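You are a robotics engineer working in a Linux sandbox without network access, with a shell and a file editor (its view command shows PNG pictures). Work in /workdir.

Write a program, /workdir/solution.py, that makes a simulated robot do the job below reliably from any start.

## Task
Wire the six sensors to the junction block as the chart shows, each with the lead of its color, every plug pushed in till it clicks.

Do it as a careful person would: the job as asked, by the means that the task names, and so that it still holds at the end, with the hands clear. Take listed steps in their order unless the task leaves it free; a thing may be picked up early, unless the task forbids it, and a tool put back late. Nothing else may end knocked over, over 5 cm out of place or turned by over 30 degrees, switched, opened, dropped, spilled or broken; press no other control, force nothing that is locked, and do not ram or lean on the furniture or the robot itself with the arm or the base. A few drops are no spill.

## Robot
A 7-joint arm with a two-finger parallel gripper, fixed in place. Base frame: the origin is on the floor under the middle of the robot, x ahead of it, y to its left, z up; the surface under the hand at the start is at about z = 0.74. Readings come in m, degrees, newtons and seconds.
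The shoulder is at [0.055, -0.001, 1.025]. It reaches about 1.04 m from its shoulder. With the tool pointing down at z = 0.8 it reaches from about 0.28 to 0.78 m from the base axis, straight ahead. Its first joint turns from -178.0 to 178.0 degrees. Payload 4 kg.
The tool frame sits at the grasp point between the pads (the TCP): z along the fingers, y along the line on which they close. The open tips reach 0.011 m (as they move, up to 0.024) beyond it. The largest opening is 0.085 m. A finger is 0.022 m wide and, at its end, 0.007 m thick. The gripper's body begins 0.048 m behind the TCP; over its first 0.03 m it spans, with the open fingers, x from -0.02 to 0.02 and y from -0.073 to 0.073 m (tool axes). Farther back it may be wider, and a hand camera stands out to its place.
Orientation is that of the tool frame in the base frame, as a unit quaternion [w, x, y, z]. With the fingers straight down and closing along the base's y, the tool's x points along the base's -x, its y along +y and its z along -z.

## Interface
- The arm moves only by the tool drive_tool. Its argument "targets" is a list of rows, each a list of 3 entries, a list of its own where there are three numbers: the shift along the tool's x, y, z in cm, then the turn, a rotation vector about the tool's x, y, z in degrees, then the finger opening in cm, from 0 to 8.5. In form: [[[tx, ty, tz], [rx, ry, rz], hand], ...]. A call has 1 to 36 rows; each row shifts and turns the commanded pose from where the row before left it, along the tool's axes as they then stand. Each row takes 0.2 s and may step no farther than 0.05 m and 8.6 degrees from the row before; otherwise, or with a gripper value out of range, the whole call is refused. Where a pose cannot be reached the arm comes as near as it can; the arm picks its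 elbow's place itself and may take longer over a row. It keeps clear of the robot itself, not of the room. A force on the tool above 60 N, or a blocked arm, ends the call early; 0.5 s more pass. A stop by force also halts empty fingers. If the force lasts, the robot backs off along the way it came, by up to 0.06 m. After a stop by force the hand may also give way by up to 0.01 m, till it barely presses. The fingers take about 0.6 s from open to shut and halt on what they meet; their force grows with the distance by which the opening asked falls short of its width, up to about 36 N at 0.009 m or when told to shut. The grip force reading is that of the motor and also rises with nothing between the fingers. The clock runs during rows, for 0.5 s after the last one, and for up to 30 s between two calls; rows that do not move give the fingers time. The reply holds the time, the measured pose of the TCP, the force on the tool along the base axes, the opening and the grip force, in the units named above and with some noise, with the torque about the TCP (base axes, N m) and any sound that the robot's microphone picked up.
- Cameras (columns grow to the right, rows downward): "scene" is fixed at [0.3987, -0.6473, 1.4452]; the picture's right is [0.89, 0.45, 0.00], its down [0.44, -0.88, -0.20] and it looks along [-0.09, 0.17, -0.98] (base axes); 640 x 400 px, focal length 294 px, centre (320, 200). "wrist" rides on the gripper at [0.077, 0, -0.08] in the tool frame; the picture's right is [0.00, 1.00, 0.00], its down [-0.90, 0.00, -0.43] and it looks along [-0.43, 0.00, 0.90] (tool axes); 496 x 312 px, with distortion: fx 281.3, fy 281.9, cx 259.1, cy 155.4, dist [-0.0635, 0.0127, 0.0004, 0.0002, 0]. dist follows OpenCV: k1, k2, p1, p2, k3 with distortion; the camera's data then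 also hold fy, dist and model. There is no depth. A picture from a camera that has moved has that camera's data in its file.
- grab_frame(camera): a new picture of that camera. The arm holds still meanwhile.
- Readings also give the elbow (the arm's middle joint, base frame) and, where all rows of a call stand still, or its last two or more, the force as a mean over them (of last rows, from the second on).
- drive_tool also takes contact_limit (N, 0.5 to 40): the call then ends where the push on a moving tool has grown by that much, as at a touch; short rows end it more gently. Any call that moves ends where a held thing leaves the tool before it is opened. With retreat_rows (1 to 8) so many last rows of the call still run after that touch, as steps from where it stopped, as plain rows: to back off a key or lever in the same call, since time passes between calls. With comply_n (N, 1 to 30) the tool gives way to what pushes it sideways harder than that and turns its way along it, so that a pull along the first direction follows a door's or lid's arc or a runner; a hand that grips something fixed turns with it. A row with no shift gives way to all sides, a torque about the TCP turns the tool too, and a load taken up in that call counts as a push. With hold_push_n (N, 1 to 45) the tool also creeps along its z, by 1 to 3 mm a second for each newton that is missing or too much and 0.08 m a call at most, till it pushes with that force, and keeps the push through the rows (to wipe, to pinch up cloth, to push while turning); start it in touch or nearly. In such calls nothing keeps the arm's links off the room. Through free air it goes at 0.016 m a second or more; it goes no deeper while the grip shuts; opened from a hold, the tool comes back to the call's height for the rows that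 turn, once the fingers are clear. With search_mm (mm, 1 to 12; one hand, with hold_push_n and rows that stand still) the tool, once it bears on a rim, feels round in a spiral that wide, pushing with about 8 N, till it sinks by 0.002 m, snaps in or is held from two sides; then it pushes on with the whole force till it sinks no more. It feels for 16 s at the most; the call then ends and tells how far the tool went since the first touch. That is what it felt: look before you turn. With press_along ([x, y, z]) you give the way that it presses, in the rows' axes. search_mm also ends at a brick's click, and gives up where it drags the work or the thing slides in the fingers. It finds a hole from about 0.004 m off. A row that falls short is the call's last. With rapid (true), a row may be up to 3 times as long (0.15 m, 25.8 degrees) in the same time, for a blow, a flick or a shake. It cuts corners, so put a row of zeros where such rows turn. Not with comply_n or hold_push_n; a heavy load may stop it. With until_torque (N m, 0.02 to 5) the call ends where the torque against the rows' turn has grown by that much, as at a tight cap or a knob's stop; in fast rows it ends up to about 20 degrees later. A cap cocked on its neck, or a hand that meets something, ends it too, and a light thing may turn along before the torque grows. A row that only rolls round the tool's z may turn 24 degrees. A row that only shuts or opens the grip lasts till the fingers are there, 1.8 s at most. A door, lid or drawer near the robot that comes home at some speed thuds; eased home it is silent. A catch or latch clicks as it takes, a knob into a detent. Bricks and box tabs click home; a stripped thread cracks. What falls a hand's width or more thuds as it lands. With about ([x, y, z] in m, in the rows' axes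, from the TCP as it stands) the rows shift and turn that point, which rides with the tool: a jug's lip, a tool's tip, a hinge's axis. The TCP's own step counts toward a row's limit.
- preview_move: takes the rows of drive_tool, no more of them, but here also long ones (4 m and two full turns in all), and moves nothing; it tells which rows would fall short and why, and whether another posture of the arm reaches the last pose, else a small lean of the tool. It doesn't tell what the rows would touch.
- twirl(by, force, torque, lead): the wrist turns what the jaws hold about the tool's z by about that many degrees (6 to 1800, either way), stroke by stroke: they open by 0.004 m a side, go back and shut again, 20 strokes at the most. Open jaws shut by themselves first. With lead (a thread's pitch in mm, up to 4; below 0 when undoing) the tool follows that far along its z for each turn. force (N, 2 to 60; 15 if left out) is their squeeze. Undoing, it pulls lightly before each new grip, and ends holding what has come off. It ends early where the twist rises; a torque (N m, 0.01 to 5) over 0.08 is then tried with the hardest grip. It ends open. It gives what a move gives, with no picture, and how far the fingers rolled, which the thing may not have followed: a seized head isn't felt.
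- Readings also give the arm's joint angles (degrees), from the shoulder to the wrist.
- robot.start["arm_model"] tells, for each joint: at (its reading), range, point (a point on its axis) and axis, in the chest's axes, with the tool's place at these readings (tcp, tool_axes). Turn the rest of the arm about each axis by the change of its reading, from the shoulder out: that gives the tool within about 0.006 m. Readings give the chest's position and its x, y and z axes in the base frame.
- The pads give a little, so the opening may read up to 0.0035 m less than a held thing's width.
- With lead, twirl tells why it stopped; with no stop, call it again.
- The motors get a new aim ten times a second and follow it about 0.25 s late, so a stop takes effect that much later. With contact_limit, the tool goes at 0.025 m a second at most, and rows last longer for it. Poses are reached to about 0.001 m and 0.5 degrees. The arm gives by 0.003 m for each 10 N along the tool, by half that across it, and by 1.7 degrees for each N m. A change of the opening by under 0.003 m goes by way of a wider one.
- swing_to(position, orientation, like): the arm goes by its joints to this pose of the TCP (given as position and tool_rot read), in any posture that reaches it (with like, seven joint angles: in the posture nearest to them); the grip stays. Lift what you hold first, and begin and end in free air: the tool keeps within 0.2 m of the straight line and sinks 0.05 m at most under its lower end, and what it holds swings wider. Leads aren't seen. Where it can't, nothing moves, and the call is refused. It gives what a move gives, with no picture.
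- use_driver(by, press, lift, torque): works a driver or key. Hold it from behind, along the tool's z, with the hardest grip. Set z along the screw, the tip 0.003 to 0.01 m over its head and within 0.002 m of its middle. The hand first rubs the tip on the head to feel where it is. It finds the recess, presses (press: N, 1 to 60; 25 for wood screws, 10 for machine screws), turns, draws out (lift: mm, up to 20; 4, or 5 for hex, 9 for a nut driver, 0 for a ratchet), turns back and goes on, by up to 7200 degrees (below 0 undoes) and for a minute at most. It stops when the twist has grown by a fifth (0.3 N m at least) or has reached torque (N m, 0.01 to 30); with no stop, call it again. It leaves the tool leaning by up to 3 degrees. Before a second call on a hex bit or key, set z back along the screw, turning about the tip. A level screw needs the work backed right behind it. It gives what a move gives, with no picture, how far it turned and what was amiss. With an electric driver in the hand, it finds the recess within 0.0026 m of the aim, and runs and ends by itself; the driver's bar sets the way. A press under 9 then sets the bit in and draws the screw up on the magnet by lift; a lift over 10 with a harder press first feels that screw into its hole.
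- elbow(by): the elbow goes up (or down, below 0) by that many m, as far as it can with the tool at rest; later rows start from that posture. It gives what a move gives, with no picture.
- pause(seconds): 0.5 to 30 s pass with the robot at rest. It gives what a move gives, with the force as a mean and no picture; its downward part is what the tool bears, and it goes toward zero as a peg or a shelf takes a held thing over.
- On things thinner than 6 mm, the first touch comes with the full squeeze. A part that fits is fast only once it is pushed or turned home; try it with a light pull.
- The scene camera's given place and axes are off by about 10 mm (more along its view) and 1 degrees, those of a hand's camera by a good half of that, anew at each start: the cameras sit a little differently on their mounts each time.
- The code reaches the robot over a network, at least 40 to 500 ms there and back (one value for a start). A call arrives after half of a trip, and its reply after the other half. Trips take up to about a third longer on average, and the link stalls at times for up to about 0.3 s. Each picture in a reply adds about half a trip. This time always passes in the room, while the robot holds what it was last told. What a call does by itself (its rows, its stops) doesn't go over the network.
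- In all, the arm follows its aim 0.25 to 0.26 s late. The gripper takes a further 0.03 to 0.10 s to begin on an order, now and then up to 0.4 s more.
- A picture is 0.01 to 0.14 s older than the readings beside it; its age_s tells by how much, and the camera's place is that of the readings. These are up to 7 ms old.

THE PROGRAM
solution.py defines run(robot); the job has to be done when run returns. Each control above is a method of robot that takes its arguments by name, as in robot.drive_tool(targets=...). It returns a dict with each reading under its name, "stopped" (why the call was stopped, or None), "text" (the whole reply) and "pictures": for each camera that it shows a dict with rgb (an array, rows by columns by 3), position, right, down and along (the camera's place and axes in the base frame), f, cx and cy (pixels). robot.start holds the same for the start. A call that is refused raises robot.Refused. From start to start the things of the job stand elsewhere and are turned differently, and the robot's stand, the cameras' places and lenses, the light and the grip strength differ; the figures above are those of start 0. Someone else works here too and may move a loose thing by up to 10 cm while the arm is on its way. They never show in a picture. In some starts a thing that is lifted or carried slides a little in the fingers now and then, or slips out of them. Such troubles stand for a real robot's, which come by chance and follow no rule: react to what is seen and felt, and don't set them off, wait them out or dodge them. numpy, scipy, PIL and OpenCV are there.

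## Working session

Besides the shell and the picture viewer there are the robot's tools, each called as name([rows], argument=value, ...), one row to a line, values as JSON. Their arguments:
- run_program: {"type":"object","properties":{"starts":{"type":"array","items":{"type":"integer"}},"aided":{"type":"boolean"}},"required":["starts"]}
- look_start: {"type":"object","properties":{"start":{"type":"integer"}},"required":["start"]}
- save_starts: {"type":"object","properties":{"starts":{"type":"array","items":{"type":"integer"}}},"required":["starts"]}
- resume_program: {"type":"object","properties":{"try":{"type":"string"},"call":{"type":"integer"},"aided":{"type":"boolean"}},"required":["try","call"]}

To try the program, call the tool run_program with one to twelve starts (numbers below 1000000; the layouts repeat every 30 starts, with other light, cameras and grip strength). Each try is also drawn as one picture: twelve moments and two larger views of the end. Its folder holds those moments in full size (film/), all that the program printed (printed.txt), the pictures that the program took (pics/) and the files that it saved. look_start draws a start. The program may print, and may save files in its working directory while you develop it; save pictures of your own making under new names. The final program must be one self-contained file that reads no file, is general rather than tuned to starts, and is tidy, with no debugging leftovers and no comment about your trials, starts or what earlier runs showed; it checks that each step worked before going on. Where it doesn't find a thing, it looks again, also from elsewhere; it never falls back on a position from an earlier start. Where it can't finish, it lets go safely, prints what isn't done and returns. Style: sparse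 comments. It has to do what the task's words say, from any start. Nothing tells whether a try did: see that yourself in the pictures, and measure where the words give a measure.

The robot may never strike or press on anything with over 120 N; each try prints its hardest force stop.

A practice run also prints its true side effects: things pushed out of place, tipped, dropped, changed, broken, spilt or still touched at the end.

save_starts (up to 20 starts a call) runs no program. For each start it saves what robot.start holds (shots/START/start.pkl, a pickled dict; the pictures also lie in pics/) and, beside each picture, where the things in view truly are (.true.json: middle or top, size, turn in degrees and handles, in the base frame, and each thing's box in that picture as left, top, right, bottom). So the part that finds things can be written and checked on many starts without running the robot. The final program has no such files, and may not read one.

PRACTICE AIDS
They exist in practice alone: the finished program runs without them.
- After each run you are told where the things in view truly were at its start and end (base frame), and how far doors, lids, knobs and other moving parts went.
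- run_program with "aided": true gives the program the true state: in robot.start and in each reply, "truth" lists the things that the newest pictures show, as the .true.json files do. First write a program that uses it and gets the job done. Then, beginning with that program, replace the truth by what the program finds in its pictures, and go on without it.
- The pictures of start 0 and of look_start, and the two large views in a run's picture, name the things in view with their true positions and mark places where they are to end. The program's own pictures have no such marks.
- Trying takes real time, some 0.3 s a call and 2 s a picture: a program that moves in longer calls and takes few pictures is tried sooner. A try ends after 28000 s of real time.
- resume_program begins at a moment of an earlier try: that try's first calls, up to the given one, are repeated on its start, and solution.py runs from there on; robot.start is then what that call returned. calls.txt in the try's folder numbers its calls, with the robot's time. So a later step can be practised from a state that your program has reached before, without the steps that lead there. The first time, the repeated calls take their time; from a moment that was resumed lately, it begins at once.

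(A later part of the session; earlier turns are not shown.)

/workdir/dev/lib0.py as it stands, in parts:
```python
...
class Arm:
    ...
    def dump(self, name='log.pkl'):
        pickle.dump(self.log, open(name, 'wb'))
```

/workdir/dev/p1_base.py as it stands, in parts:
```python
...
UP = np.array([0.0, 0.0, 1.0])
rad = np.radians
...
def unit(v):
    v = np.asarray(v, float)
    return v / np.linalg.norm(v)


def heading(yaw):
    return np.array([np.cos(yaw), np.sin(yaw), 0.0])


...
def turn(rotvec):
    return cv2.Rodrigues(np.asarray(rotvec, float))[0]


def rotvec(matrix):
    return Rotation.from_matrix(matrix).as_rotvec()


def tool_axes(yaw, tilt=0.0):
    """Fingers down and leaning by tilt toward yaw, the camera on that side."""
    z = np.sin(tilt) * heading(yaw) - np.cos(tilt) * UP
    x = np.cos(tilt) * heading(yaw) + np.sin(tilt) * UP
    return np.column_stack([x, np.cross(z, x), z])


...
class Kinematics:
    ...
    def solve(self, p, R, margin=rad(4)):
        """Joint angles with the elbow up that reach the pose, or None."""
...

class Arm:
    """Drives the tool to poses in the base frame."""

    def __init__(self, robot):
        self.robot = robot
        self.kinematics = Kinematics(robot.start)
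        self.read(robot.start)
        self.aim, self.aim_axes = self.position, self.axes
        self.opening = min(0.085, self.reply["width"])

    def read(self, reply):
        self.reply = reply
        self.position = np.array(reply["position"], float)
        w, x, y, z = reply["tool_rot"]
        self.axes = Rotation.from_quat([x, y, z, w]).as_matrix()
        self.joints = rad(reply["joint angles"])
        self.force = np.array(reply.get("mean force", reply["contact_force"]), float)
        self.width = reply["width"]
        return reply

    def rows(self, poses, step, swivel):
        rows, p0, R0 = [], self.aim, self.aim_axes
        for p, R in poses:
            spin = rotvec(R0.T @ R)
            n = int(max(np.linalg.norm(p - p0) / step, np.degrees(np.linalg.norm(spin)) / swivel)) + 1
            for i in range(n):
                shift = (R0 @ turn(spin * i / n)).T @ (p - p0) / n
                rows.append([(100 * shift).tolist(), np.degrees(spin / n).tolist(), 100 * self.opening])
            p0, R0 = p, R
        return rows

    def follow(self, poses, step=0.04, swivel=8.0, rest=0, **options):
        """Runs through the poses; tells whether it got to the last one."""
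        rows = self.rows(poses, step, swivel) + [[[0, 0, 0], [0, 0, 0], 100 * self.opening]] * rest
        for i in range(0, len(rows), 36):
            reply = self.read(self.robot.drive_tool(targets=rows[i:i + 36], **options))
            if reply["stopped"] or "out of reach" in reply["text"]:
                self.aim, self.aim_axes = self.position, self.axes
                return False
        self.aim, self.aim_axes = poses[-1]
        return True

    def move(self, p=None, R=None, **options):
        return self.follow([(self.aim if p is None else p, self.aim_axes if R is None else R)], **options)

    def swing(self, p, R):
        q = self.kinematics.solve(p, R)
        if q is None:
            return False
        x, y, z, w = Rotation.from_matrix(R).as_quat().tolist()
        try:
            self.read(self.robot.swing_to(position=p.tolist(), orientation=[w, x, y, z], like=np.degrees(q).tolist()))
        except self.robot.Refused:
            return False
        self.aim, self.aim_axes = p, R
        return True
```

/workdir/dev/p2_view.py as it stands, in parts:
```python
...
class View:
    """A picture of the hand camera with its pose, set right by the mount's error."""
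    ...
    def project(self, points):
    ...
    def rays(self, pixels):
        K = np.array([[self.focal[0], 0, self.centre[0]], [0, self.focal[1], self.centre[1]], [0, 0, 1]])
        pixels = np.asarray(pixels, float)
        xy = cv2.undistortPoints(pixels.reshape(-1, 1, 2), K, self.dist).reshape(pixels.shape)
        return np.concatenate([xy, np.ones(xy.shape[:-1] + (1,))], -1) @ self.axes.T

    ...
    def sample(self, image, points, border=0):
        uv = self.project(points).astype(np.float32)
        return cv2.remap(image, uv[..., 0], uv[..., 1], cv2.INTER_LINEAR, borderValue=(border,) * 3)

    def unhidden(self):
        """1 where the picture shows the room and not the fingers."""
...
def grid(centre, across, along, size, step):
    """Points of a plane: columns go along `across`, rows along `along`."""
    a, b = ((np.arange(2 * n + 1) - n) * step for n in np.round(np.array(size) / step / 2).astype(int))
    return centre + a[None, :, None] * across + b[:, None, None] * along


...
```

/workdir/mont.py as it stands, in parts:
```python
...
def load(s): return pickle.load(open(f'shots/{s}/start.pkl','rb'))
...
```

```bash
cd /workdir; cat > dev/m3.py <<'E'
import pickle,sys
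exec(''.join(open(f'dev/{n}.py').read() for n in ('p1_base','p2_view','p3_rail')))
mount=np.r_[np.array([3.6,0.2,8.0])/1000,rad([0.017,0.06,0.55])]
L=pickle.load(open(f'runs/006_start0/log.pkl','rb'))
V=[View(r['pictures']['wrist'],mount) for _,r in L]
L4=pickle.load(open(f'runs/004_start0/log.pkl','rb'))
V4=[View(r['pictures']['wrist'],mount) for _,r in L4 if 'wrist' in r['pictures']]
def ticks(im,step):
    h,w=im.shape[:2]
    for k in range(-40,41):
        x=int(w//2+k*0.005/step); y=int(h//2+k*0.005/step)
        cv2.line(im,(x,0),(x,(8 if k%2 else 16) if k else 40),(255,0,255),1); cv2.line(im,(0,y),((8 if k%2 else 16) if k else 40,y),(255,0,255),1)
    return im
out=[]
for v,c,yaw in ((V[0],(0.2,-0.544),-58),(V[3],(0.747,-0.162),-48),(V[7],(0.747,-0.162),-48),(V4[4],(0.801,-0.043),-40),(V[5],(0.714,-0.192),-48),(V4[5],(0.162,-0.568),-58)):
    d=heading(rad(yaw))
    out.append(ticks(v.sample(v.rgb,grid(np.r_[c,0.7475],d,np.cross(d,UP),(0.09,0.04),0.000125)),0.000125))
cv2.imwrite('tmp/a.png',np.vstack([np.hstack(out[i:i+2]) for i in (0,2,4)])[...,::-1])
E
python3 dev/m3.py
```

```text
(no output)
```

View /workdir/tmp/a.png

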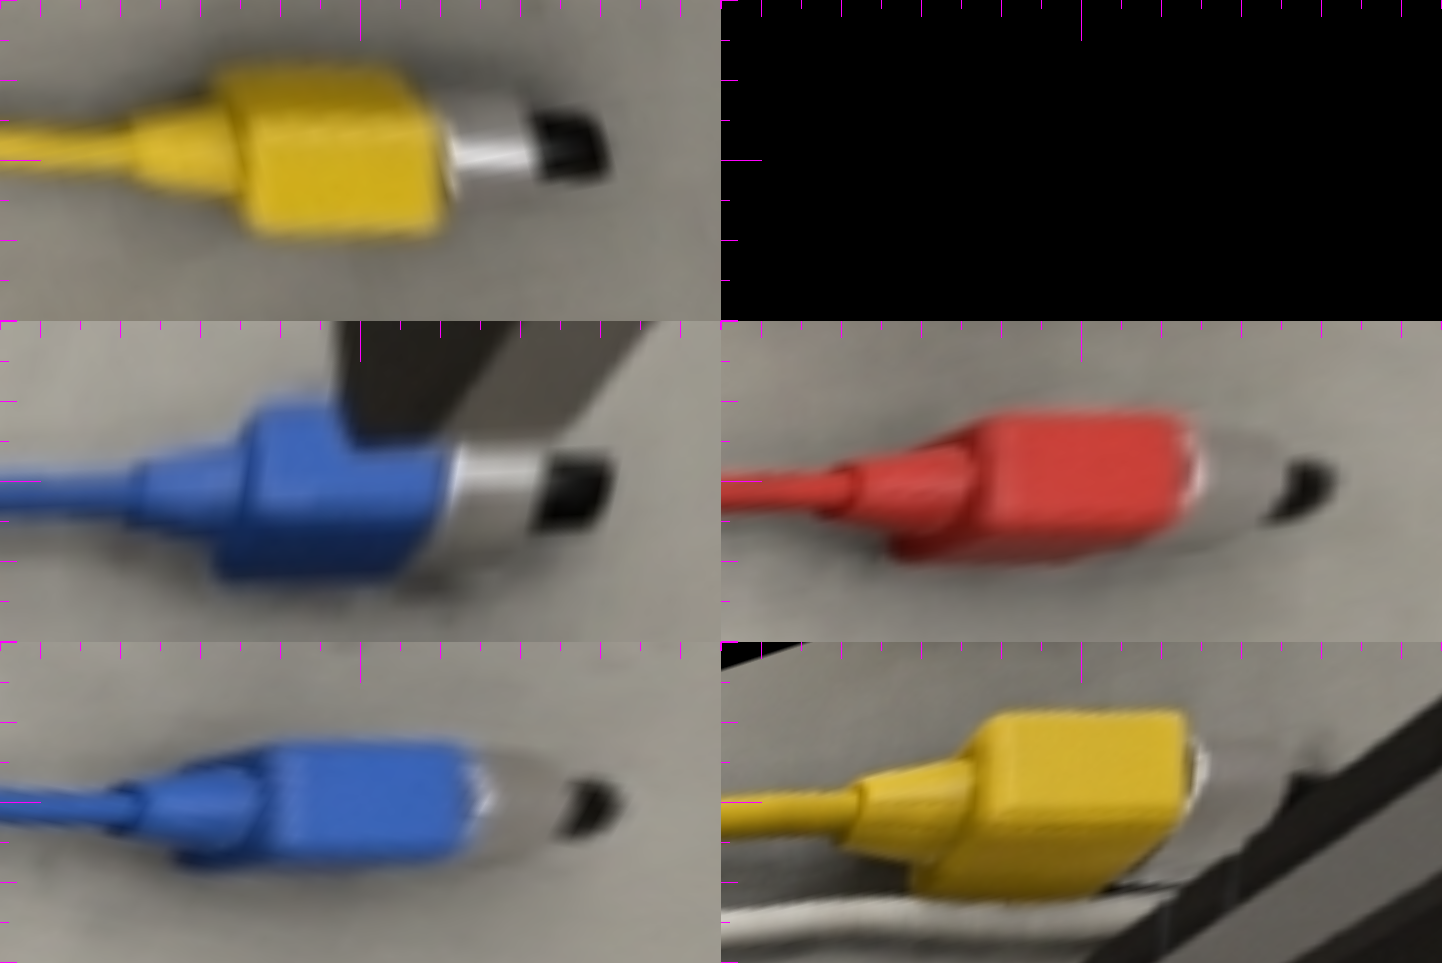

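```bash
cd /workdir; cat > dev/e4.py <<'E'
import pickle
def run(robot):
    a = Arm(robot)
    log=[]
    def snap(tag,cams=('wrist','scene')):
        for c in cams:
            r=robot.grab_frame(camera=c); log.append((tag,c,a.reply,r))
    def say(t):
        r=a.reply
        print(t,r['time_s'],r['position'],'aim',a.aim.round(4),'F',a.force,'w',r['width'],r['gripper_force'],r['stopped'],[l for l in r['text'].split('\n') if l.split(':')[0] not in r],np.degrees(a.joints).round())
    a.move(np.array([a.aim[0],a.aim[1],1.1]))
    yaw=rad(-45); d=heading(yaw); u=np.cross(d,UP)
    X2=np.array([0.3154,-0.358,0.778])-0.02*u*3
    S1=np.array([0.5274,-0.1456,0.778])-0.02*u*4
    P=X2-0.08*d
    a.swing(P+0.1*UP,tool_axes(yaw)); a.opening=0.015
    a.move(np.r_[P[:2],0.775],rest=2); say('above')
    a.move(np.r_[P[:2],0.755],step=0.002,contact_limit=3); say('touch')
    a.move(np.r_[P[:2],0.9],rest=2); say('up')
    py=rad(-58); B=np.array([0.2,-0.544,0.7475])-0.0035*heading(py)
    a.opening=0.028
    a.move(B+0.1*UP,tool_axes(py)); snap('pre',('wrist',))
    a.move(B+0.0185*UP,rest=2); say('down'); snap('down',('wrist',))
    a.opening=0; a.move(rest=2); say('grip'); snap('grip',('wrist',))
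    a.move(B+0.15*UP); say('l1'); snap('l1')
    a.move(B+0.35*UP-0.05*d); snap('l2',('scene',))
    a.move(B+0.6*UP-0.12*d,rest=3); say('l3'); snap('l3')
    T=X2-0.1*d
    a.move(np.r_[T[:2],1.36],tool_axes(yaw),step=0.02,rest=5); snap('l4')
    a.move(np.r_[T[:2],1.25],step=0.02); 
    T=S1-0.07*d
    a.move(np.r_[T[:2],0.95],step=0.02);snap('l5',('scene',))
    a.move(S1+0.0185*UP-0.045*d,step=0.02,rest=2); say('front'); snap('front')
    for k in range(8):
        a.move(a.aim+0.003*d,rest=2); say('in')
        if np.linalg.norm(a.force)>25: break
    snap('in')
    a.opening=0.026; a.move(rest=2); a.move(a.aim+0.1*UP); snap('out')
    pickle.dump(log,open('log.pkl','wb'))
E
cat dev/p1_base.py dev/p2_view.py dev/e4.py > solution.py
cat > dev/show.py <<'E'
import pickle,sys,numpy as np,cv2
L=pickle.load(open(f'runs/{sys.argv[1]}/log.pkl','rb'))
ims=[]
for tag,c,rep,r in L:
    im=r['pictures'][c]['rgb']
    im=cv2.resize(im,(640,400),interpolation=cv2.INTER_CUBIC).copy()
    cv2.putText(im,tag,(5,20),0,0.7,(255,0,255),2); ims.append(im)
if len(sys.argv)>2: ims=[ims[int(i)] for i in sys.argv[2:]]
while len(ims)%3: ims.append(ims[0]*0)
cv2.imwrite('tmp/a.png',np.vstack([np.hstack(ims[i:i+3]) for i in range(0,len(ims),3)])[...,::-1])
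E
```

```text
(no output)
```

run_program(starts=[0], aided=true)

```text
start 0: the program ran to its end; ended at 49 s after 42 calls; force stops 0; side effects: none; picture: runs/007_start0/film.png
truly, at the start (base frame, m): yellow lead middle [0.111, -0.444, 0.743]; yellow plug middle [0.2, -0.544, 0.747], turned -148.0 degrees; yellow plug middle [0.162, -0.568, 0.747], turned -148.0 degrees; green lead middle [0.76, 0.114, 0.743]; green plug middle [0.882, 0.057, 0.747], turned -125.0 degrees; green plug middle [0.856, 0.02, 0.747], turned -125.0 degrees; orange lead middle [0.079, -0.726, 0.743]; orange plug middle [0.196, -0.791, 0.747], turned -128.0 degrees; orange plug middle [0.168, -0.826, 0.747], turned -128.0 degrees; blue lead middle [0.661, -0.066, 0.743]; blue plug middle [0.747, -0.162, 0.747], turned -138.0 degrees; blue plug middle [0.714, -0.192, 0.747], turned -138.0 degrees; red lead middle [0.714, 0.06, 0.743]; red plug middle [0.83, -0.008, 0.747], turned -130.0 degrees; red plug middle [0.801, -0.043, 0.747], turned -130.0 degrees; white lead middle [0.109, -0.542, 0.743]
truly, at the end (base frame, m): yellow lead middle [0.426, -0.031, 0.744]; yellow plug middle [0.563, -0.067, 0.749], turned -134.0 degrees; yellow plug middle [0.448, -0.19, 0.747], turned -160.0 degrees; green lead middle [0.76, 0.114, 0.743]; green plug middle [0.882, 0.057, 0.747], turned -125.0 degrees; green plug middle [0.856, 0.02, 0.747], turned -125.0 degrees; orange lead middle [0.079, -0.726, 0.743]; orange plug middle [0.196, -0.791, 0.747], turned -128.0 degrees; orange plug middle [0.168, -0.826, 0.747], turned -128.0 degrees; blue lead middle [0.661, -0.066, 0.743]; blue plug middle [0.747, -0.162, 0.747], turned -138.0 degrees; blue plug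 middle [0.714, -0.192, 0.747], turned -138.0 degrees; red lead middle [0.714, 0.06, 0.743]; red plug middle [0.83, -0.008, 0.747], turned -130.0 degrees; red plug middle [0.801, -0.043, 0.747], turned -130.0 degrees; white lead middle [0.104, -0.546, 0.743]
above 8.8 [0.3019, -0.2594, 0.7745] aim [ 0.3013 -0.259   0.775 ] F [ 0.16 -0.12 -0.96] w 0.0148 0.0 None [] [-47.  34.   1. 124.  -1.  22.   3.]
touch 10.9 [0.301, -0.2587, 0.7644] aim [ 0.301  -0.2587  0.7644] F [ 0.1  0.2 -0.1] w 0.0148 0.0 stopped in row 8: the force on the tool changed by as much as was asked; the commanded pose now lies on the row's line, as far along as the tool got [] [-47.  35.   1. 124.  -1.  20.   3.]
up 12.6 [0.3012, -0.2593, 0.8987] aim [ 0.3013 -0.259   0.9   ] F [-0.35  0.59  0.91] w 0.0148 0.0 None [] [-46.  18.   2. 116.  -1.  46.   3.]
down 16.7 [0.1966, -0.5413, 0.7652] aim [ 0.1981 -0.541   0.766 ] F [ 0.2   0.05 -0.56] w 0.0278 0.1 None [] [-73.  51.   6.  82.  -6.  48.  22.]
grip 18.2 [0.1965, -0.5414, 0.7654] aim [ 0.1981 -0.541   0.766 ] F [ 0.26 -0.11 -0.09] w 0.0152 35.5 None [] [-73.  51.   6.  82.  -6.  48.  22.]
l1 19.7 [0.1972, -0.5415, 0.8946] aim [ 0.1981 -0.541   0.8975] F [ 0.   0.5 -0.9] w 0.0144 35.0 None [] [-72.  41.   7.  75.  -5.  64.  22.]
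l3 23.5 [0.1372, -0.4807, 1.2269] aim [ 0.1372 -0.4807  1.2269] F [ 0.7 -0.6 -0.9] w 0.0144 36.0 None [] [-80.  30.   2.  33.  -1. 118.  23.]
front 36.0 [0.5512, -0.0588, 0.7941] aim [ 0.5521 -0.0572  0.7965] F [ 0.31 -0.16 -0.39] w 0.0144 35.9 None [] [-15.  43. -13.  95.  14.  43. -61.]
in 37.4 [0.5531, -0.0608, 0.7941] aim [ 0.5543 -0.0593  0.7965] F [ 0.28 -0.37  0.09] w 0.0144 35.5 None [] [-15.  43. -13.  95.  14.  43. -61.]
in 38.6 [0.556, -0.0628, 0.7947] aim [ 0.5564 -0.0615  0.7965] F [-0.1  -0.05 -0.01] w 0.0144 35.6 None [] [-15.  44. -13.  94.  14.  43. -60.]
in 39.8 [0.5584, -0.0644, 0.7947] aim [ 0.5585 -0.0636  0.7965] F [ 0.16 -0.28  0.06] w 0.0144 35.7 None [] [-15.  44. -13.  94.  14.  44. -60.]
in 41.0 [0.5595, -0.0645, 0.7949] aim [ 0.5606 -0.0657  0.7965] F [-2.5   1.97  0.21] w 0.0144 35.8 None [] [-15.  44. -13.  93.  14.  44. -60.]
in 42.1 [0.5597, -0.0644, 0.7941] aim [ 0.5628 -0.0678  0.7965] F [-6.63  4.83  1.94] w 0.0144 35.9 None [] [-16.  44. -13.  93.  14.  45. -60.]
in 43.3 [0.5597, -0.0645, 0.794] aim [ 0.5649 -0.0699  0.7965] F [-7.94  7.96  1.64] w 0.0144 35.9 None [] [-16.  44. -14.  93.  14.  45. -59.]
in 44.5 [0.56, -0.0645, 0.7938] aim [ 0.567  -0.0721  0.7965] F [-12.32  11.04   3.4 ] w 0.0144 35.8 None [] [-16.  45. -14.  92.  14.  46. -59.]
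in 45.7 [0.5601, -0.0645, 0.7937] aim [ 0.5691 -0.0742  0.7965] F [-14.29  13.47   3.31] w 0.0144 36.0 None [] [-16.  45. -14.  92.  14.  46. -59.]
```

```bash
cd /workdir; python3 dev/show.py 007_start0 0 1 2 3 4 7 9 10 11 12 14 15 16 17
```

```text
Traceback (most recent call last):
  File "/workdir/dev/show.py", line 8, in <module>
    if len(sys.argv)>2: ims=[ims[int(i)] for i in sys.argv[2:]]
                             ~~~^^^^^^^^
IndexError: list index out of range
```

View /workdir/tmp/a.png

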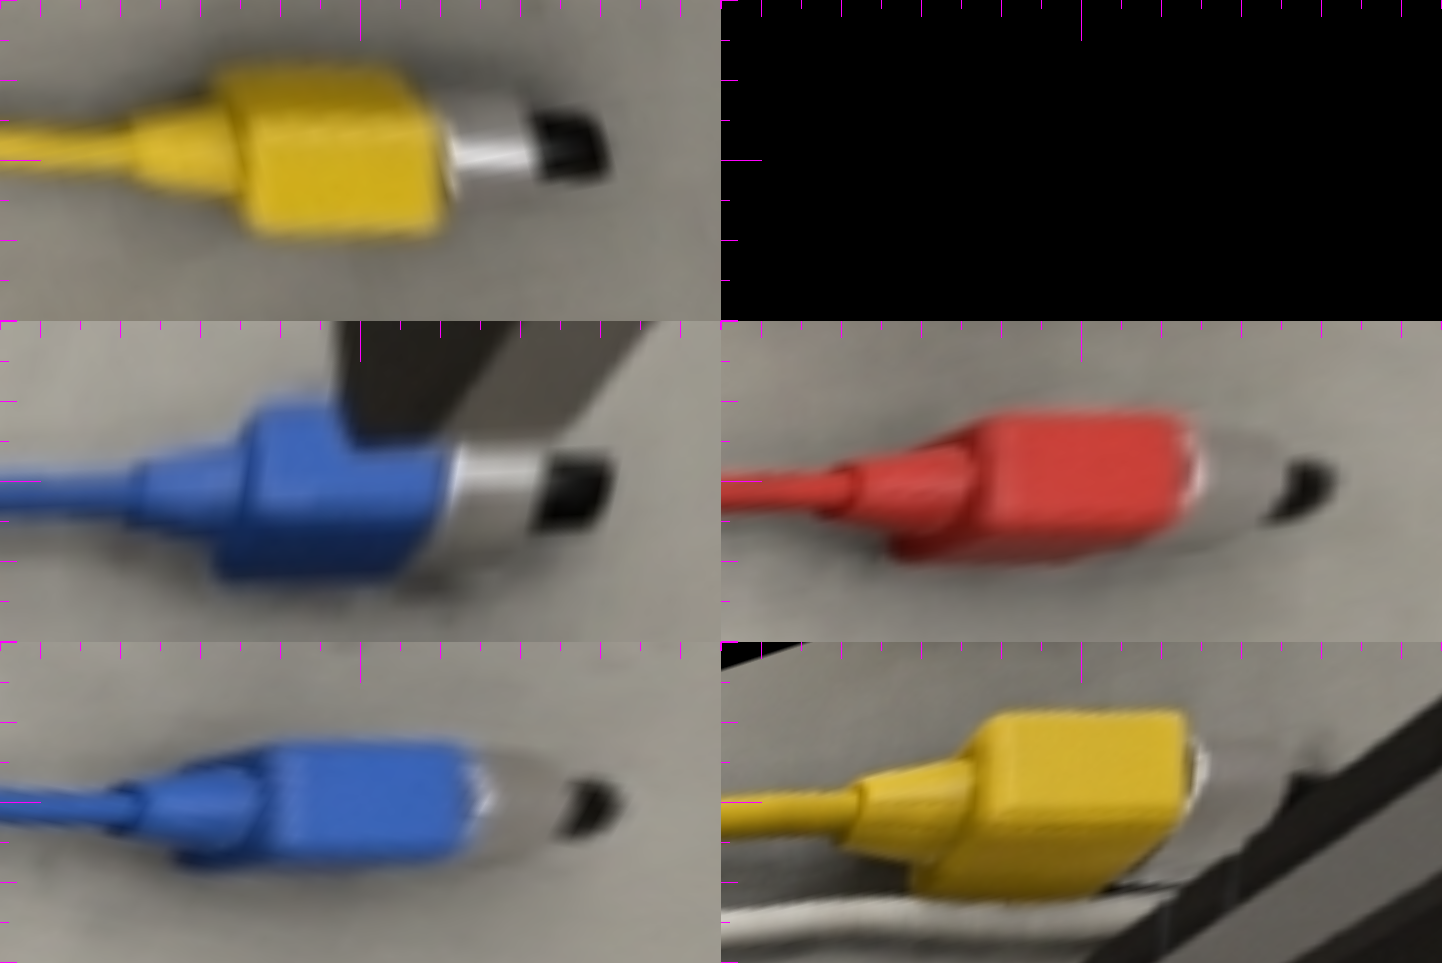

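```bash
cd /workdir; python3 dev/show.py 007_start0 0 1 2 4 5 7 9 10 11 12 15 16
```

```text
(no output)
```

View /workdir/tmp/a.png

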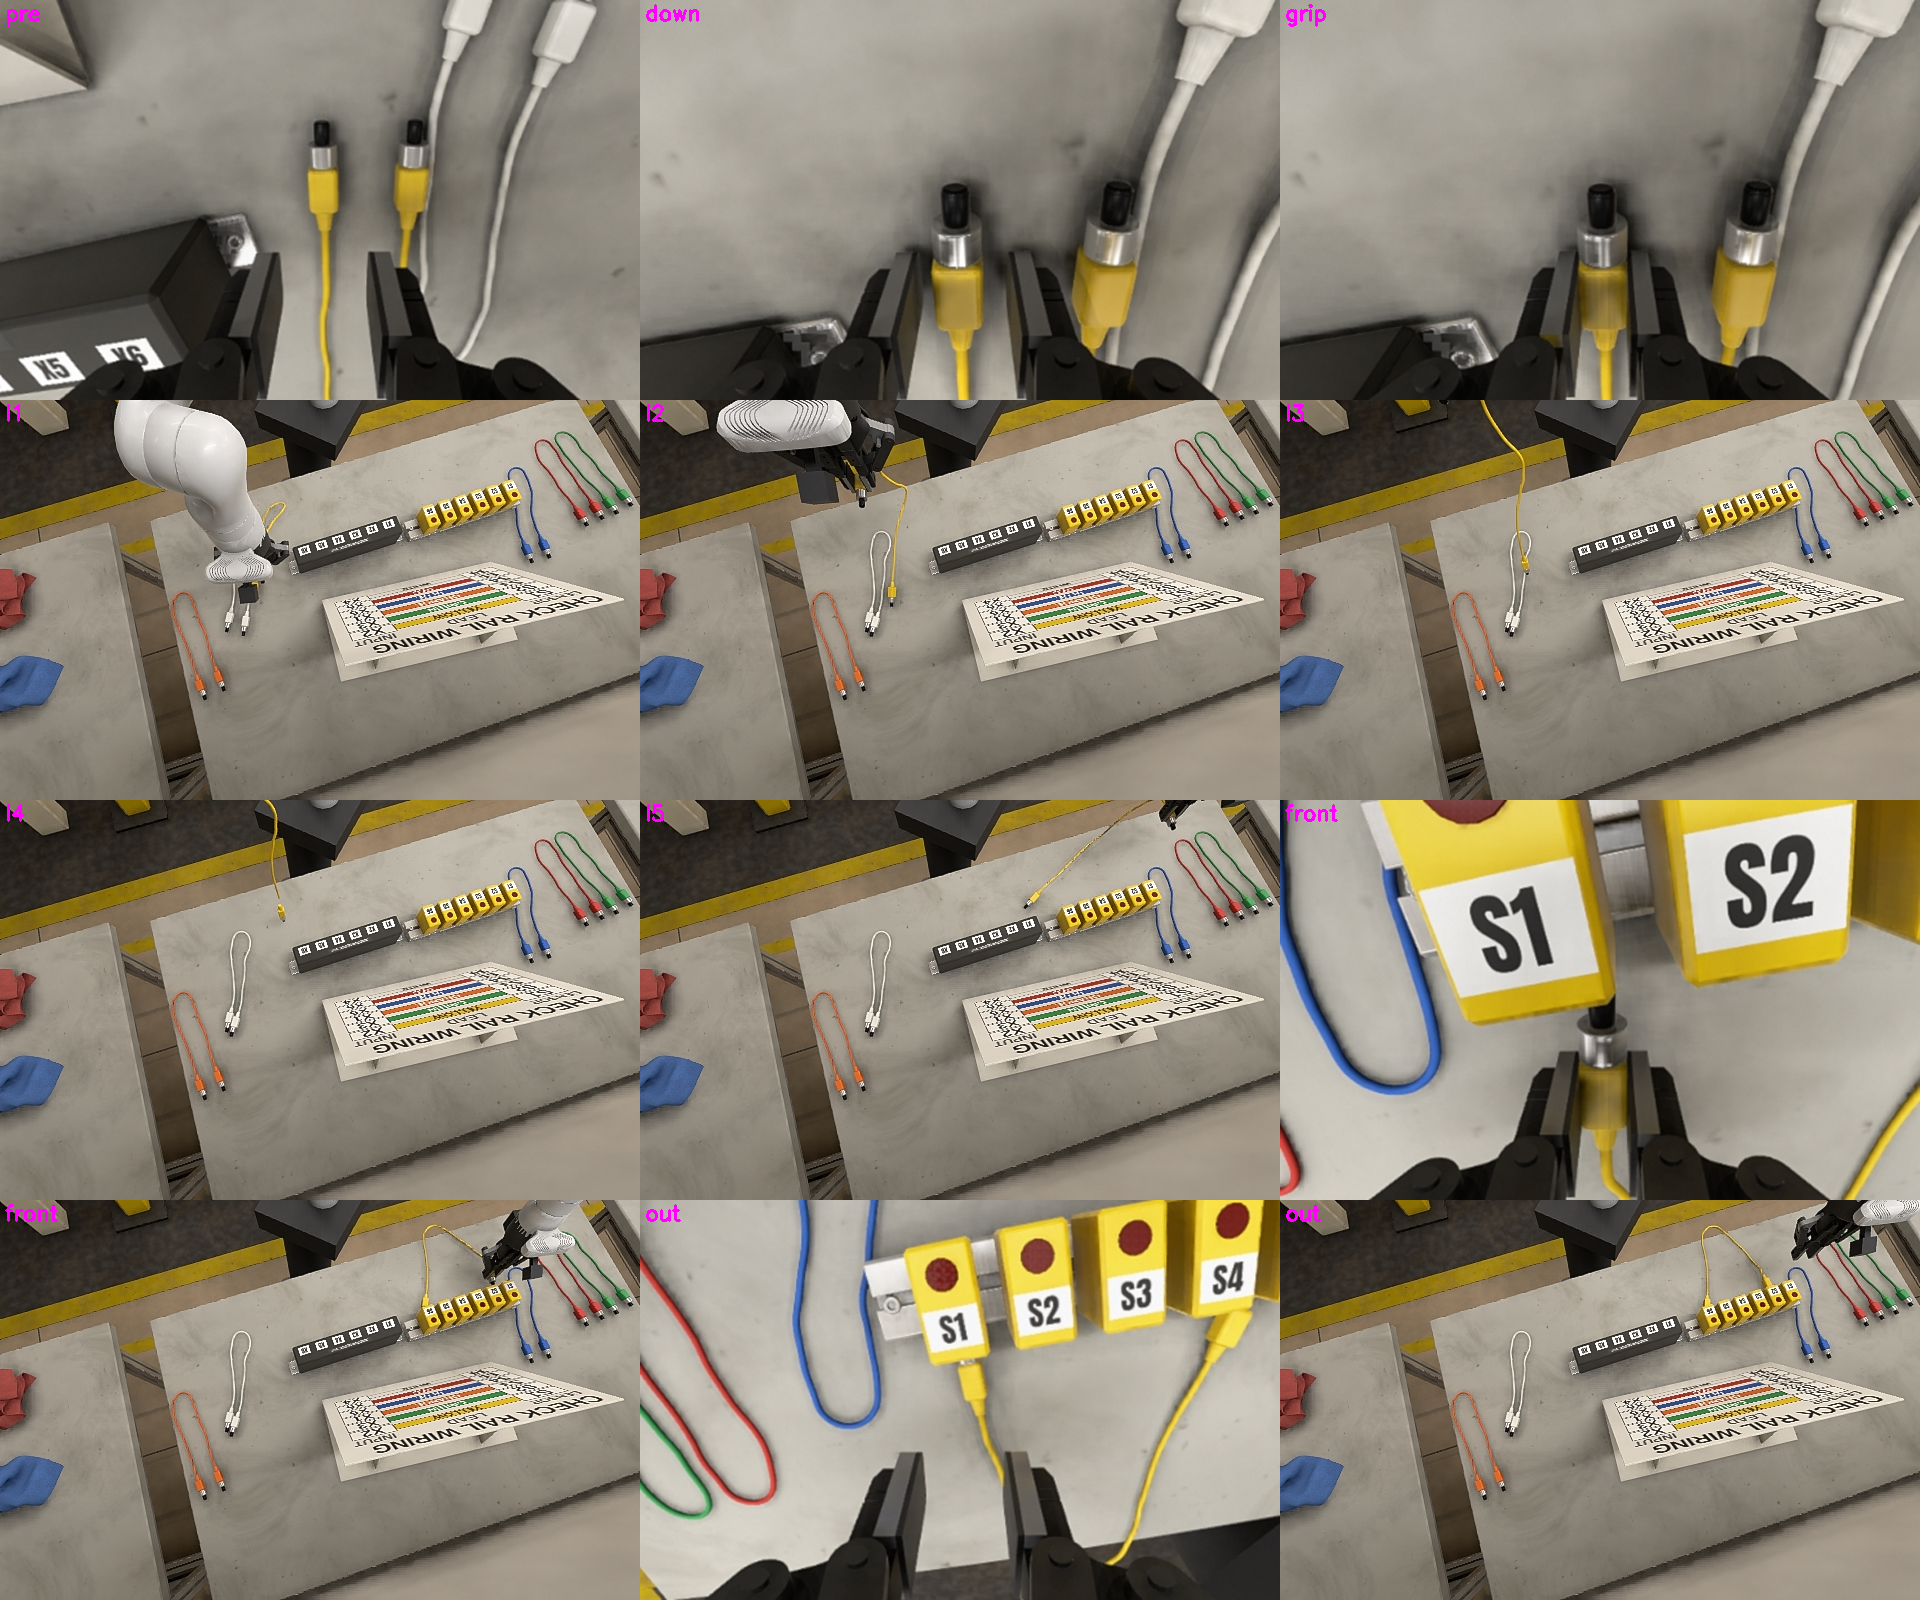

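```bash
cd /workdir; python3 - <<'E'
s=open('dev/p1_base.py').read()
a=s.index('class Arm:')
s=s[:a]+'''class Arm:
    """Drives the tool to poses in the base frame."""

    def __init__(self, robot):
        self.robot = robot
        self.kinematics = Kinematics(robot.start)
        self.read(robot.start)
        self.opening = min(0.085, self.width)

    def read(self, reply):
        self.reply = reply
        self.position = np.array(reply["position"], float)
        w, x, y, z = reply["tool_rot"]
        self.axes = Rotation.from_quat([x, y, z, w]).as_matrix()
        self.joints = rad(reply["joint angles"])
        self.force = np.array(reply.get("mean force", reply["contact_force"]), float)
        self.width = reply["width"]
        return reply

    def drive(self, rows, rest=0, **options):
        """Runs rows of (shift, turn); tells whether all of them ran."""
        rows = [[(100 * np.asarray(shift)).tolist(), np.degrees(spin).tolist(), 100 * self.opening]
                for shift, spin in list(rows) + [(np.zeros(3), np.zeros(3))] * rest]
        for i in range(0, len(rows), 36):
            reply = self.read(self.robot.drive_tool(targets=rows[i:i + 36], **options))
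            if reply["stopped"] or "out of reach" in reply["text"]:
                return False
        return True

    def follow(self, poses, step=0.04, swivel=8.0, **options):
        rows, p0, R0 = [], self.position, self.axes
        for p, R in poses:
            spin = rotvec(R0.T @ R)
            n = int(max(np.linalg.norm(p - p0) / step, np.degrees(np.linalg.norm(spin)) / swivel)) + 1
            rows += [((R0 @ turn(spin * i / n)).T @ (p - p0) / n, spin / n) for i in range(n)]
            p0, R0 = p, R
        return self.drive(rows, **options)

    def move(self, p, R=None, **options):
        return self.follow([(p, self.axes if R is None else R)], **options)

    def shift(self, by, step=0.04, **options):
        n = int(np.linalg.norm(by) / step) + 1
        return self.drive([(self.axes.T @ by / n, np.zeros(3))] * n, **options)

    def miss(self, p, R):
        return np.linalg.norm(p - self.position), np.degrees(np.linalg.norm(rotvec(R @ self.axes.T)))

    def settle(self, p, R, within=0.0005, tries=4):
        """Corrects the pose till the readings agree with it."""
        for _ in range(tries):
            off, askew = self.miss(p, R)
            if off < within and askew < 0.5:
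                break
            self.move(p, R if askew > 0.4 else self.axes, step=0.02, rest=1)
        off, askew = self.miss(p, R)
        return off < 0.003 and askew < 2

    def grip(self, opening):
        self.opening = opening
        self.drive([], rest=2)

    def swing(self, p, R):
        q = self.kinematics.solve(p, R)
        if q is None:
            return False
        x, y, z, w = Rotation.from_matrix(R).as_quat().tolist()
        try:
            self.read(self.robot.swing_to(position=p.tolist(), orientation=[w, x, y, z], like=np.degrees(q).tolist()))
        except self.robot.Refused:
            return False
        return self.miss(p, R)[0] < 0.01
'''
open('dev/p1_base.py','w').write(s)
E
cat > dev/e5.py <<'E'
import pickle
def run(robot):
    a = Arm(robot)
    log=[]
    def snap(tag,cams=('wrist','scene')):
        for c in cams:
            r=robot.grab_frame(camera=c); log.append((tag,c,a.reply,r))
    yaw=rad(-45); d=heading(yaw); u=np.cross(d,UP); M=np.array([u,d,UP])
    X2=np.array([0.3154,-0.358,0.778])-0.04*u
    ref=[X2]
    def say(t):
        r=a.reply
        print(t,(M@(a.position-ref[0])*1000).round(1),'F',(M@a.force).round(1),(r['stopped'] or '')[:150],{k:v for k,v in r.items() if k not in robot.start and k not in('mean force','truth') and 'joints' not in k} or '',[l for l in r['text'].split('\n') if l.split(':')[0] not in r] or '')
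    a.move(np.array([*a.position[:2],1.1]))
    py=rad(-58); B=np.array([0.2,-0.544,0.7475])-0.0035*heading(py)
    a.swing(B+0.15*UP,tool_axes(py)); a.opening=0.028
    a.move(B+0.04*UP,tool_axes(py)); a.settle(B+0.019*UP,tool_axes(py)); h=a.position[2]-0.7475
    a.grip(0)
    R=tool_axes(yaw)
    a.move(B+0.15*UP); a.move(X2-0.1*d+0.15*UP,R)
    T=X2+h*UP-0.033*d; ref[0]=T
    a.move(T-0.02*d)
    for off in ((0,0),(1,0),(2,0),(3,0),(-2,0),(0,2),(0,-2),(0,3),(0,-3)):
        a.settle(T-0.004*d+(off[0]*u+off[1]*UP)/1000,R,0.0003); say(f'{off} ready')
        a.shift(0.014*d,step=0.001,contact_limit=3); say('   touch')
        a.shift(-0.012*d)
    a.settle(T-0.004*d,R,0.0003); say('ready')
    a.shift(0.004*d)
    for k in range(14):
        a.shift(0.0015*d,rest=2); say('in')
        if a.force@d<-25: break
    snap('in')
    for k in range(8):
        a.shift(-0.0015*d,rest=2); say('out')
        if a.force@d>8: break
    a.shift(0.0015*d)
    a.grip(0.026); a.shift(0.1*UP); snap('out'); print([t for t in log[-1][3]['truth'] if t['name']=='yellow plug'])
    pickle.dump(log,open('log.pkl','wb'))
E
cat dev/p1_base.py dev/p2_view.py dev/e5.py > solution.py
```

```text
(no output)
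```

run_program(starts=[0], aided=true)

```text
start 0: the program ran to its end; ended at 113 s after 99 calls; force stops 0; side effects: none; picture: runs/008_start0/film.png
truly, at the start (base frame, m): yellow lead middle [0.111, -0.444, 0.743]; yellow plug middle [0.2, -0.544, 0.747], turned -148.0 degrees; yellow plug middle [0.162, -0.568, 0.747], turned -148.0 degrees; green lead middle [0.76, 0.114, 0.743]; green plug middle [0.882, 0.057, 0.747], turned -125.0 degrees; green plug middle [0.856, 0.02, 0.747], turned -125.0 degrees; orange lead middle [0.079, -0.726, 0.743]; orange plug middle [0.196, -0.791, 0.747], turned -128.0 degrees; orange plug middle [0.168, -0.826, 0.747], turned -128.0 degrees; blue lead middle [0.661, -0.066, 0.743]; blue plug middle [0.747, -0.162, 0.747], turned -138.0 degrees; blue plug middle [0.714, -0.192, 0.747], turned -138.0 degrees; red lead middle [0.714, 0.06, 0.743]; red plug middle [0.83, -0.008, 0.747], turned -130.0 degrees; red plug middle [0.801, -0.043, 0.747], turned -130.0 degrees; white lead middle [0.109, -0.542, 0.743]
truly, at the end (base frame, m): yellow lead middle [0.259, -0.208, 0.75]; yellow plug middle [0.33, -0.316, 0.78], turned -135.0 degrees; yellow plug middle [0.394, -0.228, 0.748], turned -98.0 degrees; green lead middle [0.76, 0.114, 0.743]; green plug middle [0.882, 0.057, 0.747], turned -125.0 degrees; green plug middle [0.856, 0.02, 0.747], turned -125.0 degrees; orange lead middle [0.079, -0.726, 0.743]; orange plug middle [0.196, -0.791, 0.747], turned -128.0 degrees; orange plug middle [0.168, -0.826, 0.747], turned -128.0 degrees; blue lead middle [0.661, -0.066, 0.743]; blue plug middle [0.747, -0.162, 0.747], turned -138.0 degrees; blue plug middle [0.714, -0.192, 0.747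], turned -138.0 degrees; red lead middle [0.714, 0.06, 0.743]; red plug middle [0.83, -0.008, 0.747], turned -130.0 degrees; red plug middle [0.801, -0.043, 0.747], turned -130.0 degrees; white lead middle [0.11, -0.551, 0.743]
] F [-0.5 -0.6 -0.5]   
   touch [-0.4 -2.  -1.4] F [-0.4 -0.8 -0.2] stopped in row 7: the force on the tool changed by as much as was asked; the commanded pose now lies on the row's line, as far along as the tool got {'stopped in row 7': "the force on the tool changed by as much as was asked; the commanded pose now lies on the row's line, as far along as the tool got"} 
(0, 3) ready [ 0.5 -5.1  2.5] F [-0.8  0.  -0.3]   
   touch [-0.2 -0.2  1.8] F [-0.4 -0.1 -0.7] stopped in row 8: the force on the tool changed by as much as was asked; the commanded pose now lies on the row's line, as far along as the tool got {'stopped in row 8': "the force on the tool changed by as much as was asked; the commanded pose now lies on the row's line, as far along as the tool got"} 
(0, -3) ready [ 0.1 -3.9 -3.2] F [ 1.3 -0.4 -0.1]   
   touch [-0.2 -1.9 -3.2] F [-0.1 -1.7  1.2] stopped in row 6: the force on the tool changed by as much as was asked; the commanded pose now lies on the row's line, as far along as the tool got {'stopped in row 6': "the force on the tool changed by as much as was asked; the commanded pose now lies on the row's line, as far along as the tool got"} 
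ready [-0.6 -3.6  0.1] F [ 0.6 -0.1 -0.5]   
in [-0.2  0.1  1.1] F [ 0.1 -3.   1.4]   
in [-0.4  1.2  1.1] F [ 0.2 -4.5  3.4]   
in [-0.1  2.5  1.2] F [ 0.4 -5.1  3.9]   
in [-0.1  3.2  1.4] F [ 1.  -6.7  2.7]   
in [-0.3  3.6  1.4] F [-0.6 -8.1  3.1]   
in [-0.3  4.3  1.3] F [-0.2 -9.9  5.3]   
in [-0.2  5.1  1.4] F [ -0.3 -11.9   6. ]   
in [-0.2  5.3  1.4] F [ -0.7 -12.7   6.3]   
in [-0.3  8.7  1.2] F [  0.2 -10.2   5. ]  {'heard': 'snap'} 
in [-0.3  9.4  1.2] F [  0.2 -10.3   5.8]   
in [-0.4  9.3  1.6] F [ -0.5 -12.2   6.5]   
in [-0.3  9.4  1.7] F [ -1.1 -15.2   7.5]   
in [-0.4  9.5  1.7] F [ -0.3 -17.3   8.5]   
in [-0.4  9.5  1.7] F [  0.5 -19.4   9.1]   
out [-0.3  9.5  1.7] F [ -0.3 -17.2   8.6]   
out [-0.4  9.5  1.7] F [ -0.1 -15.2   7.9]   
out [-0.3  9.4  1.6] F [ -0.3 -12.4   6.6]   
out [-0.4  9.3  1.5] F [  0.1 -10.9   6. ]   
out [-0.4  9.3  1.4] F [ 1.1 -8.3  4.8]   
out [-0.4  9.2  1.4] F [ 0.2 -6.4  4.1]   
out [-0.4  9.2  1.4] F [ 0.6 -4.3  1.2]   
out [-0.4  9.   1.2] F [ 0.2 -1.6  2.5]   
[{'name': 'yellow plug', 'centre': [0.33, -0.316, 0.78], 'size': [0.015, 0.015, 0.059], 'yaw': -135.0, 'tilt': 91, 'foot_top_z': [0.772, 0.788]}, {'name': 'yellow plug', 'centre': [0.394, -0.228, 0.748], 'size': [0.015, 0.015, 0.059], 'yaw': -98.0, 'tilt': 90, 'foot_top_z': [0.74, 0.755]}]
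```

```bash
cd /workdir; head -14 runs/008_start0/printed.txt | cut -c1-75; python3 dev/show.py 008_start0 0 2 3
```

```text
(0, 0) ready [-0.  -3.8  0. ] F [ 0.3 -0.6 -0.7]   
   touch [ 0.1 -1.8 -0.8] F [ 0.1 -0.5 -0.8] stopped in row 5: the force on
(1, 0) ready [ 1.3 -3.8  0.1] F [ 0.5  0.9 -0.7]   
   touch [ 1.  -1.9 -0.9] F [ 0.8 -0.6 -0.1] stopped in row 6: the force on
(2, 0) ready [ 1.8 -4.2 -0.6] F [-0.1  0.1 -0.7]   
   touch [ 2.2 -1.9  0.2] F [ 0.5 -0.9 -0.1] stopped in row 6: the force on
(3, 0) ready [ 2.5 -4.2 -0.3] F [ 0.1  0.2 -0.2]   
   touch [ 2.9 -1.8 -0.5] F [ 0.6 -0.1  0. ] stopped in row 6: the force on
(-2, 0) ready [-1.  -3.6 -0.4] F [ 0.4  0.4 -0.6]   
   touch [-2.1 -1.9 -0.3] F [-0.5 -0.9 -0.7] stopped in row 5: the force on
(0, 2) ready [ 0.4 -4.3  2.4] F [ 0.1  0.5 -0.1]   
   touch [-0.3 -0.9  1.6] F [-0.1  0.2  0.3] stopped in row 5: the force on
(0, -2) ready [ 0.3 -3.7 -1.4] F [-0.5 -0.6 -0.5]   
   touch [-0.4 -2.  -1.4] F [-0.4 -0.8 -0.2] stopped in row 7: the force on
```

View /workdir/tmp/a.png

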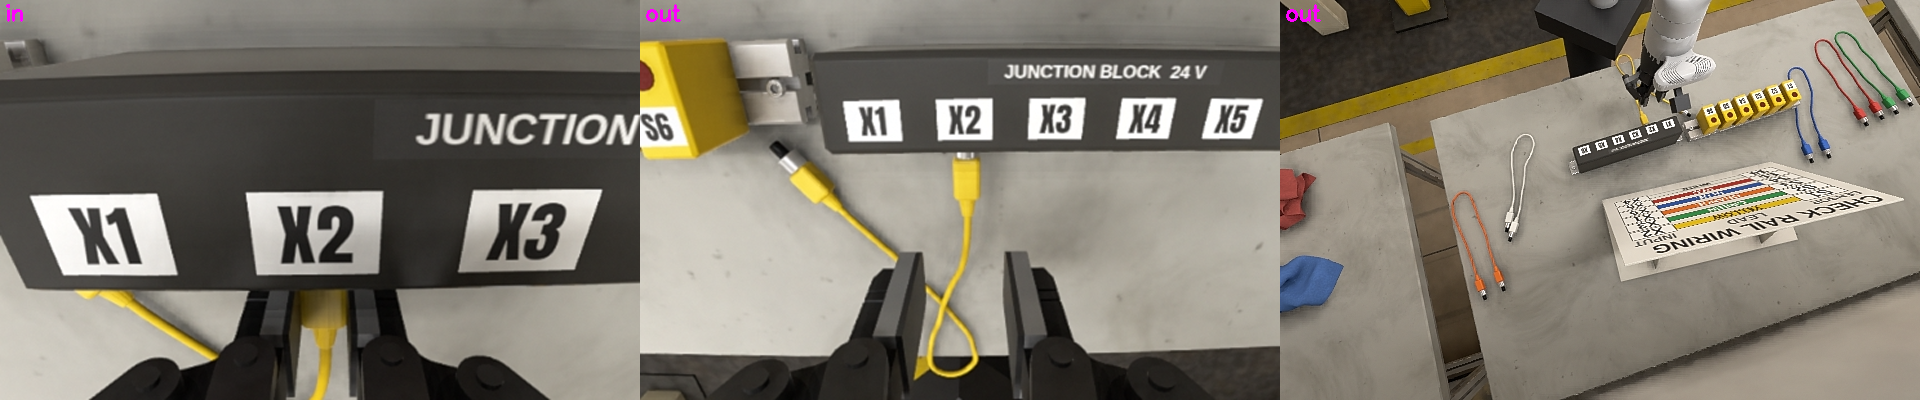

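```bash
cd /workdir; cat > dev/m4.py <<'E'
import pickle,sys
exec(''.join(open(f'dev/{n}.py').read() for n in ('p1_base','p2_view','p3_rail')))
np.set_printoptions(precision=4,suppress=True,linewidth=150)
mount=np.r_[np.array([3.6,0.2,8.0])/1000,rad([0.017,0.06,0.55])]
L=pickle.load(open(f'runs/006_start0/log.pkl','rb'))
V=[View(r['pictures']['wrist'],mount) for _,r in L]
for rep,r in L:
    w,x,y,z=rep['tool_rot'];R=Rotation.from_quat([x,y,z,w]).as_matrix();v=View(r['pictures']['wrist'])
    print(((v.position-rep['position'])@R*1000).round(1),np.degrees(rotvec(CAMERA_AXES.T@R.T@v.axes)).round(2),end=';')
print()
# nose of blue plug / yellow plug: dark blob centroid, triangulated
def tri(obs):
    A=np.zeros((3,3));b=np.zeros(3)
    for v,uv in obs:
        dd=unit(v.rays(np.array(uv,float)));M=np.eye(3)-np.outer(dd,dd);A+=M;b+=M@v.position
    p=np.linalg.solve(A,b); return p,[np.linalg.norm(v.project(p)-uv).round(2) for v,uv in obs]
for c,yaw in (((0.747,-0.162),-48),((0.714,-0.192),-48),((0.2,-0.544),-58),((0.162,-0.568),-58)):
    n=np.r_[c,0.7475]+0.025*heading(rad(yaw)); obs=[]
    for i,v in enumerate(V):
        uv=v.project(n)
        if not(8<uv[0]<488 and 8<uv[1]<304) or v.unhidden()[int(uv[1]),int(uv[0])]==0: continue
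        G=grid(n,np.eye(3)[0],np.eye(3)[1],(0.022,0.022),0.0003); im=v.sample(v.rgb,G).max(2).astype(float)
        wt=np.clip((70-im)/40,0,1)
        if 300<wt.sum()<1200: obs.append((v,v.project((G*wt[...,None]).sum((0,1))/wt.sum())))
    if len(obs)>1: p,e=tri(obs); print((p-n)*1000,e)
# table texture
for i,j,c in ((0,2,(0.26,-0.29)),(0,6,(0.26,-0.29)),(2,6,(0.26,-0.29)),(1,3,(0.47,-0.08)),(1,7,(0.47,-0.08)),(3,7,(0.47,-0.08))):
    best=[]
    for z in np.arange(0.73,0.75,0.0005):
        G=grid(np.r_[c,z],np.eye(3)[0],np.eye(3)[1],(0.07,0.07),0.0007)
        ims=[V[k].sample(V[k].rgb.mean(2).astype(np.float32),G) for k in (i,j)]
        ims=[cv2.GaussianBlur(a,(0,0),1.5)-cv2.GaussianBlur(a,(0,0),5) for a in ims]
        best.append((np.corrcoef(ims[0].ravel(),ims[1].ravel())[0,1],z))
    print(i,j,np.array(max(best)))
E
python3 dev/m4.py
```

```text
[ 77.3   0.1 -77.7] [-0.06  0.07 -0.02];[ 77.4   0.  -77.7] [-0.04  0.01 -0.03];[ 76.5   1.3 -78.2] [-0.09  0.01 -0.12];[ 76.7   1.4 -78.2] [-0.1  -0.04 -0.03];[ 76.3   0.7 -77.8] [-0.05 -0.05 -0.05];[ 76.5   0.5 -78. ] [-0.15  0.08 -0.09];[ 76.7  -1.4 -78.2] [ 0.02  0.04 -0.06];[ 77.1  -1.1 -77.9] [-0.1   0.01 -0.06];[ 76.3  -0.9 -77.5] [-0.16  0.09  0.05];[ 76.6  -0.7 -77.7] [-0.12  0.07 -0.08];
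[ 2.0639 -0.3442 -0.5872] [np.float64(0.16), np.float64(0.14)]
[ 1.9184 -0.7611 -1.2227] [np.float64(0.21), np.float64(0.17)]
0 2 [0.9034 0.739 ]
0 6 [0.9314 0.737 ]
2 6 [0.9194 0.7385]
1 3 [0.6454 0.7395]
1 7 [0.6266 0.738 ]
3 7 [0.7501 0.7385]
```

```bash
cd /workdir; cat > dev/m5.py <<'E'
import pickle,sys
exec(''.join(open(f'dev/{n}.py').read() for n in ('p1_base','p2_view','p3_rail')))
np.set_printoptions(precision=2,suppress=True,linewidth=150)
def fit(L):
    A=[];b=[]
    for rep,p in L:
        v=View(p); R=v.given_axes@CAMERA_AXES.T
        A.append(np.hstack([R,np.eye(3)])); b.append(v.given_position-rep['position'])
    A=np.vstack(A);b=np.concatenate(b); x=np.linalg.lstsq(A,b,rcond=None)[0]
    return x*1000,(A@x-b).std()*1000
L=pickle.load(open(f'runs/006_start0/log.pkl','rb'))
print(fit([(rep,r['pictures']['wrist']) for rep,r in L]))
for s in (0,1,4,8,11,15,19,21,22,25,26,28):
    L=pickle.load(open(f'runs/005_start{s}/log.pkl','rb')); d=pickle.load(open(f'shots/{s}/start.pkl','rb'))
    print(s,*fit([(rep,r['pictures']['wrist']) for rep,r in L]+[(d,d['pictures']['wrist'])]), d['pictures']['wrist']['along'], d['pictures']['wrist']['cx'],d['pictures']['wrist']['dist'][0])
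E
python3 dev/m5.py
```

```text
(array([ 76.76,   0.08, -79.97,   0.81,  -0.99,  -1.8 ]), np.float64(0.13555149962407273))
0 [ 77.2   -0.05 -81.47   1.09  -1.15  -3.47] 0.07525461824189093 [ 0.43  0.   -0.9 ] 259.1 -0.0635
1 [ 76.35  -0.01 -78.46  -0.09  -0.97   0.22] 0.13070418812917853 [ 0.43  0.   -0.9 ] 259.1 -0.0635
4 [ 76.66   0.13 -79.39  -1.36  -0.78  -0.85] 0.14113390935876255 [ 0.43  0.   -0.9 ] 259.1 -0.0635
8 [ 76.78   0.15 -79.65   0.35  -1.13  -1.41] 0.10175143305872722 [ 0.43  0.   -0.9 ] 259.1 -0.0635
11 [ 77.06   0.15 -81.17  -0.75  -0.63  -2.58] 0.10954713437945296 [ 0.43 -0.   -0.9 ] 259.1 -0.0635
15 [ 76.79  -0.02 -80.06   0.78   0.76  -1.38] 0.13257015174144152 [ 0.43 -0.   -0.9 ] 259.1 -0.0635
19 [ 76.93   0.03 -80.13  -0.65  -1.32  -2.07] 0.10463380681239902 [ 0.43 -0.   -0.9 ] 259.1 -0.0635
21 [ 76.85   0.11 -80.46   0.93   0.85  -1.95] 0.11560620166341455 [ 0.43 -0.   -0.9 ] 259.1 -0.0635
22 [ 77.05   0.17 -81.07  -0.55  -1.36  -2.65] 0.0912669408271072 [ 0.43 -0.   -0.9 ] 259.1 -0.0635
25 [ 76.97   0.22 -81.1   -0.78   0.67  -2.78] 0.12868000575861824 [ 0.43 -0.   -0.9 ] 259.1 -0.0635
26 [ 76.91   0.04 -80.32  -1.2   -0.56  -2.11] 0.05430503029065331 [ 0.43 -0.   -0.9 ] 259.1 -0.0635
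28 [ 77.31   0.01 -82.16   1.64   0.52  -3.56] 0.21577448916717734 [ 0.43  0.   -0.9 ] 259.1 -0.0635
```

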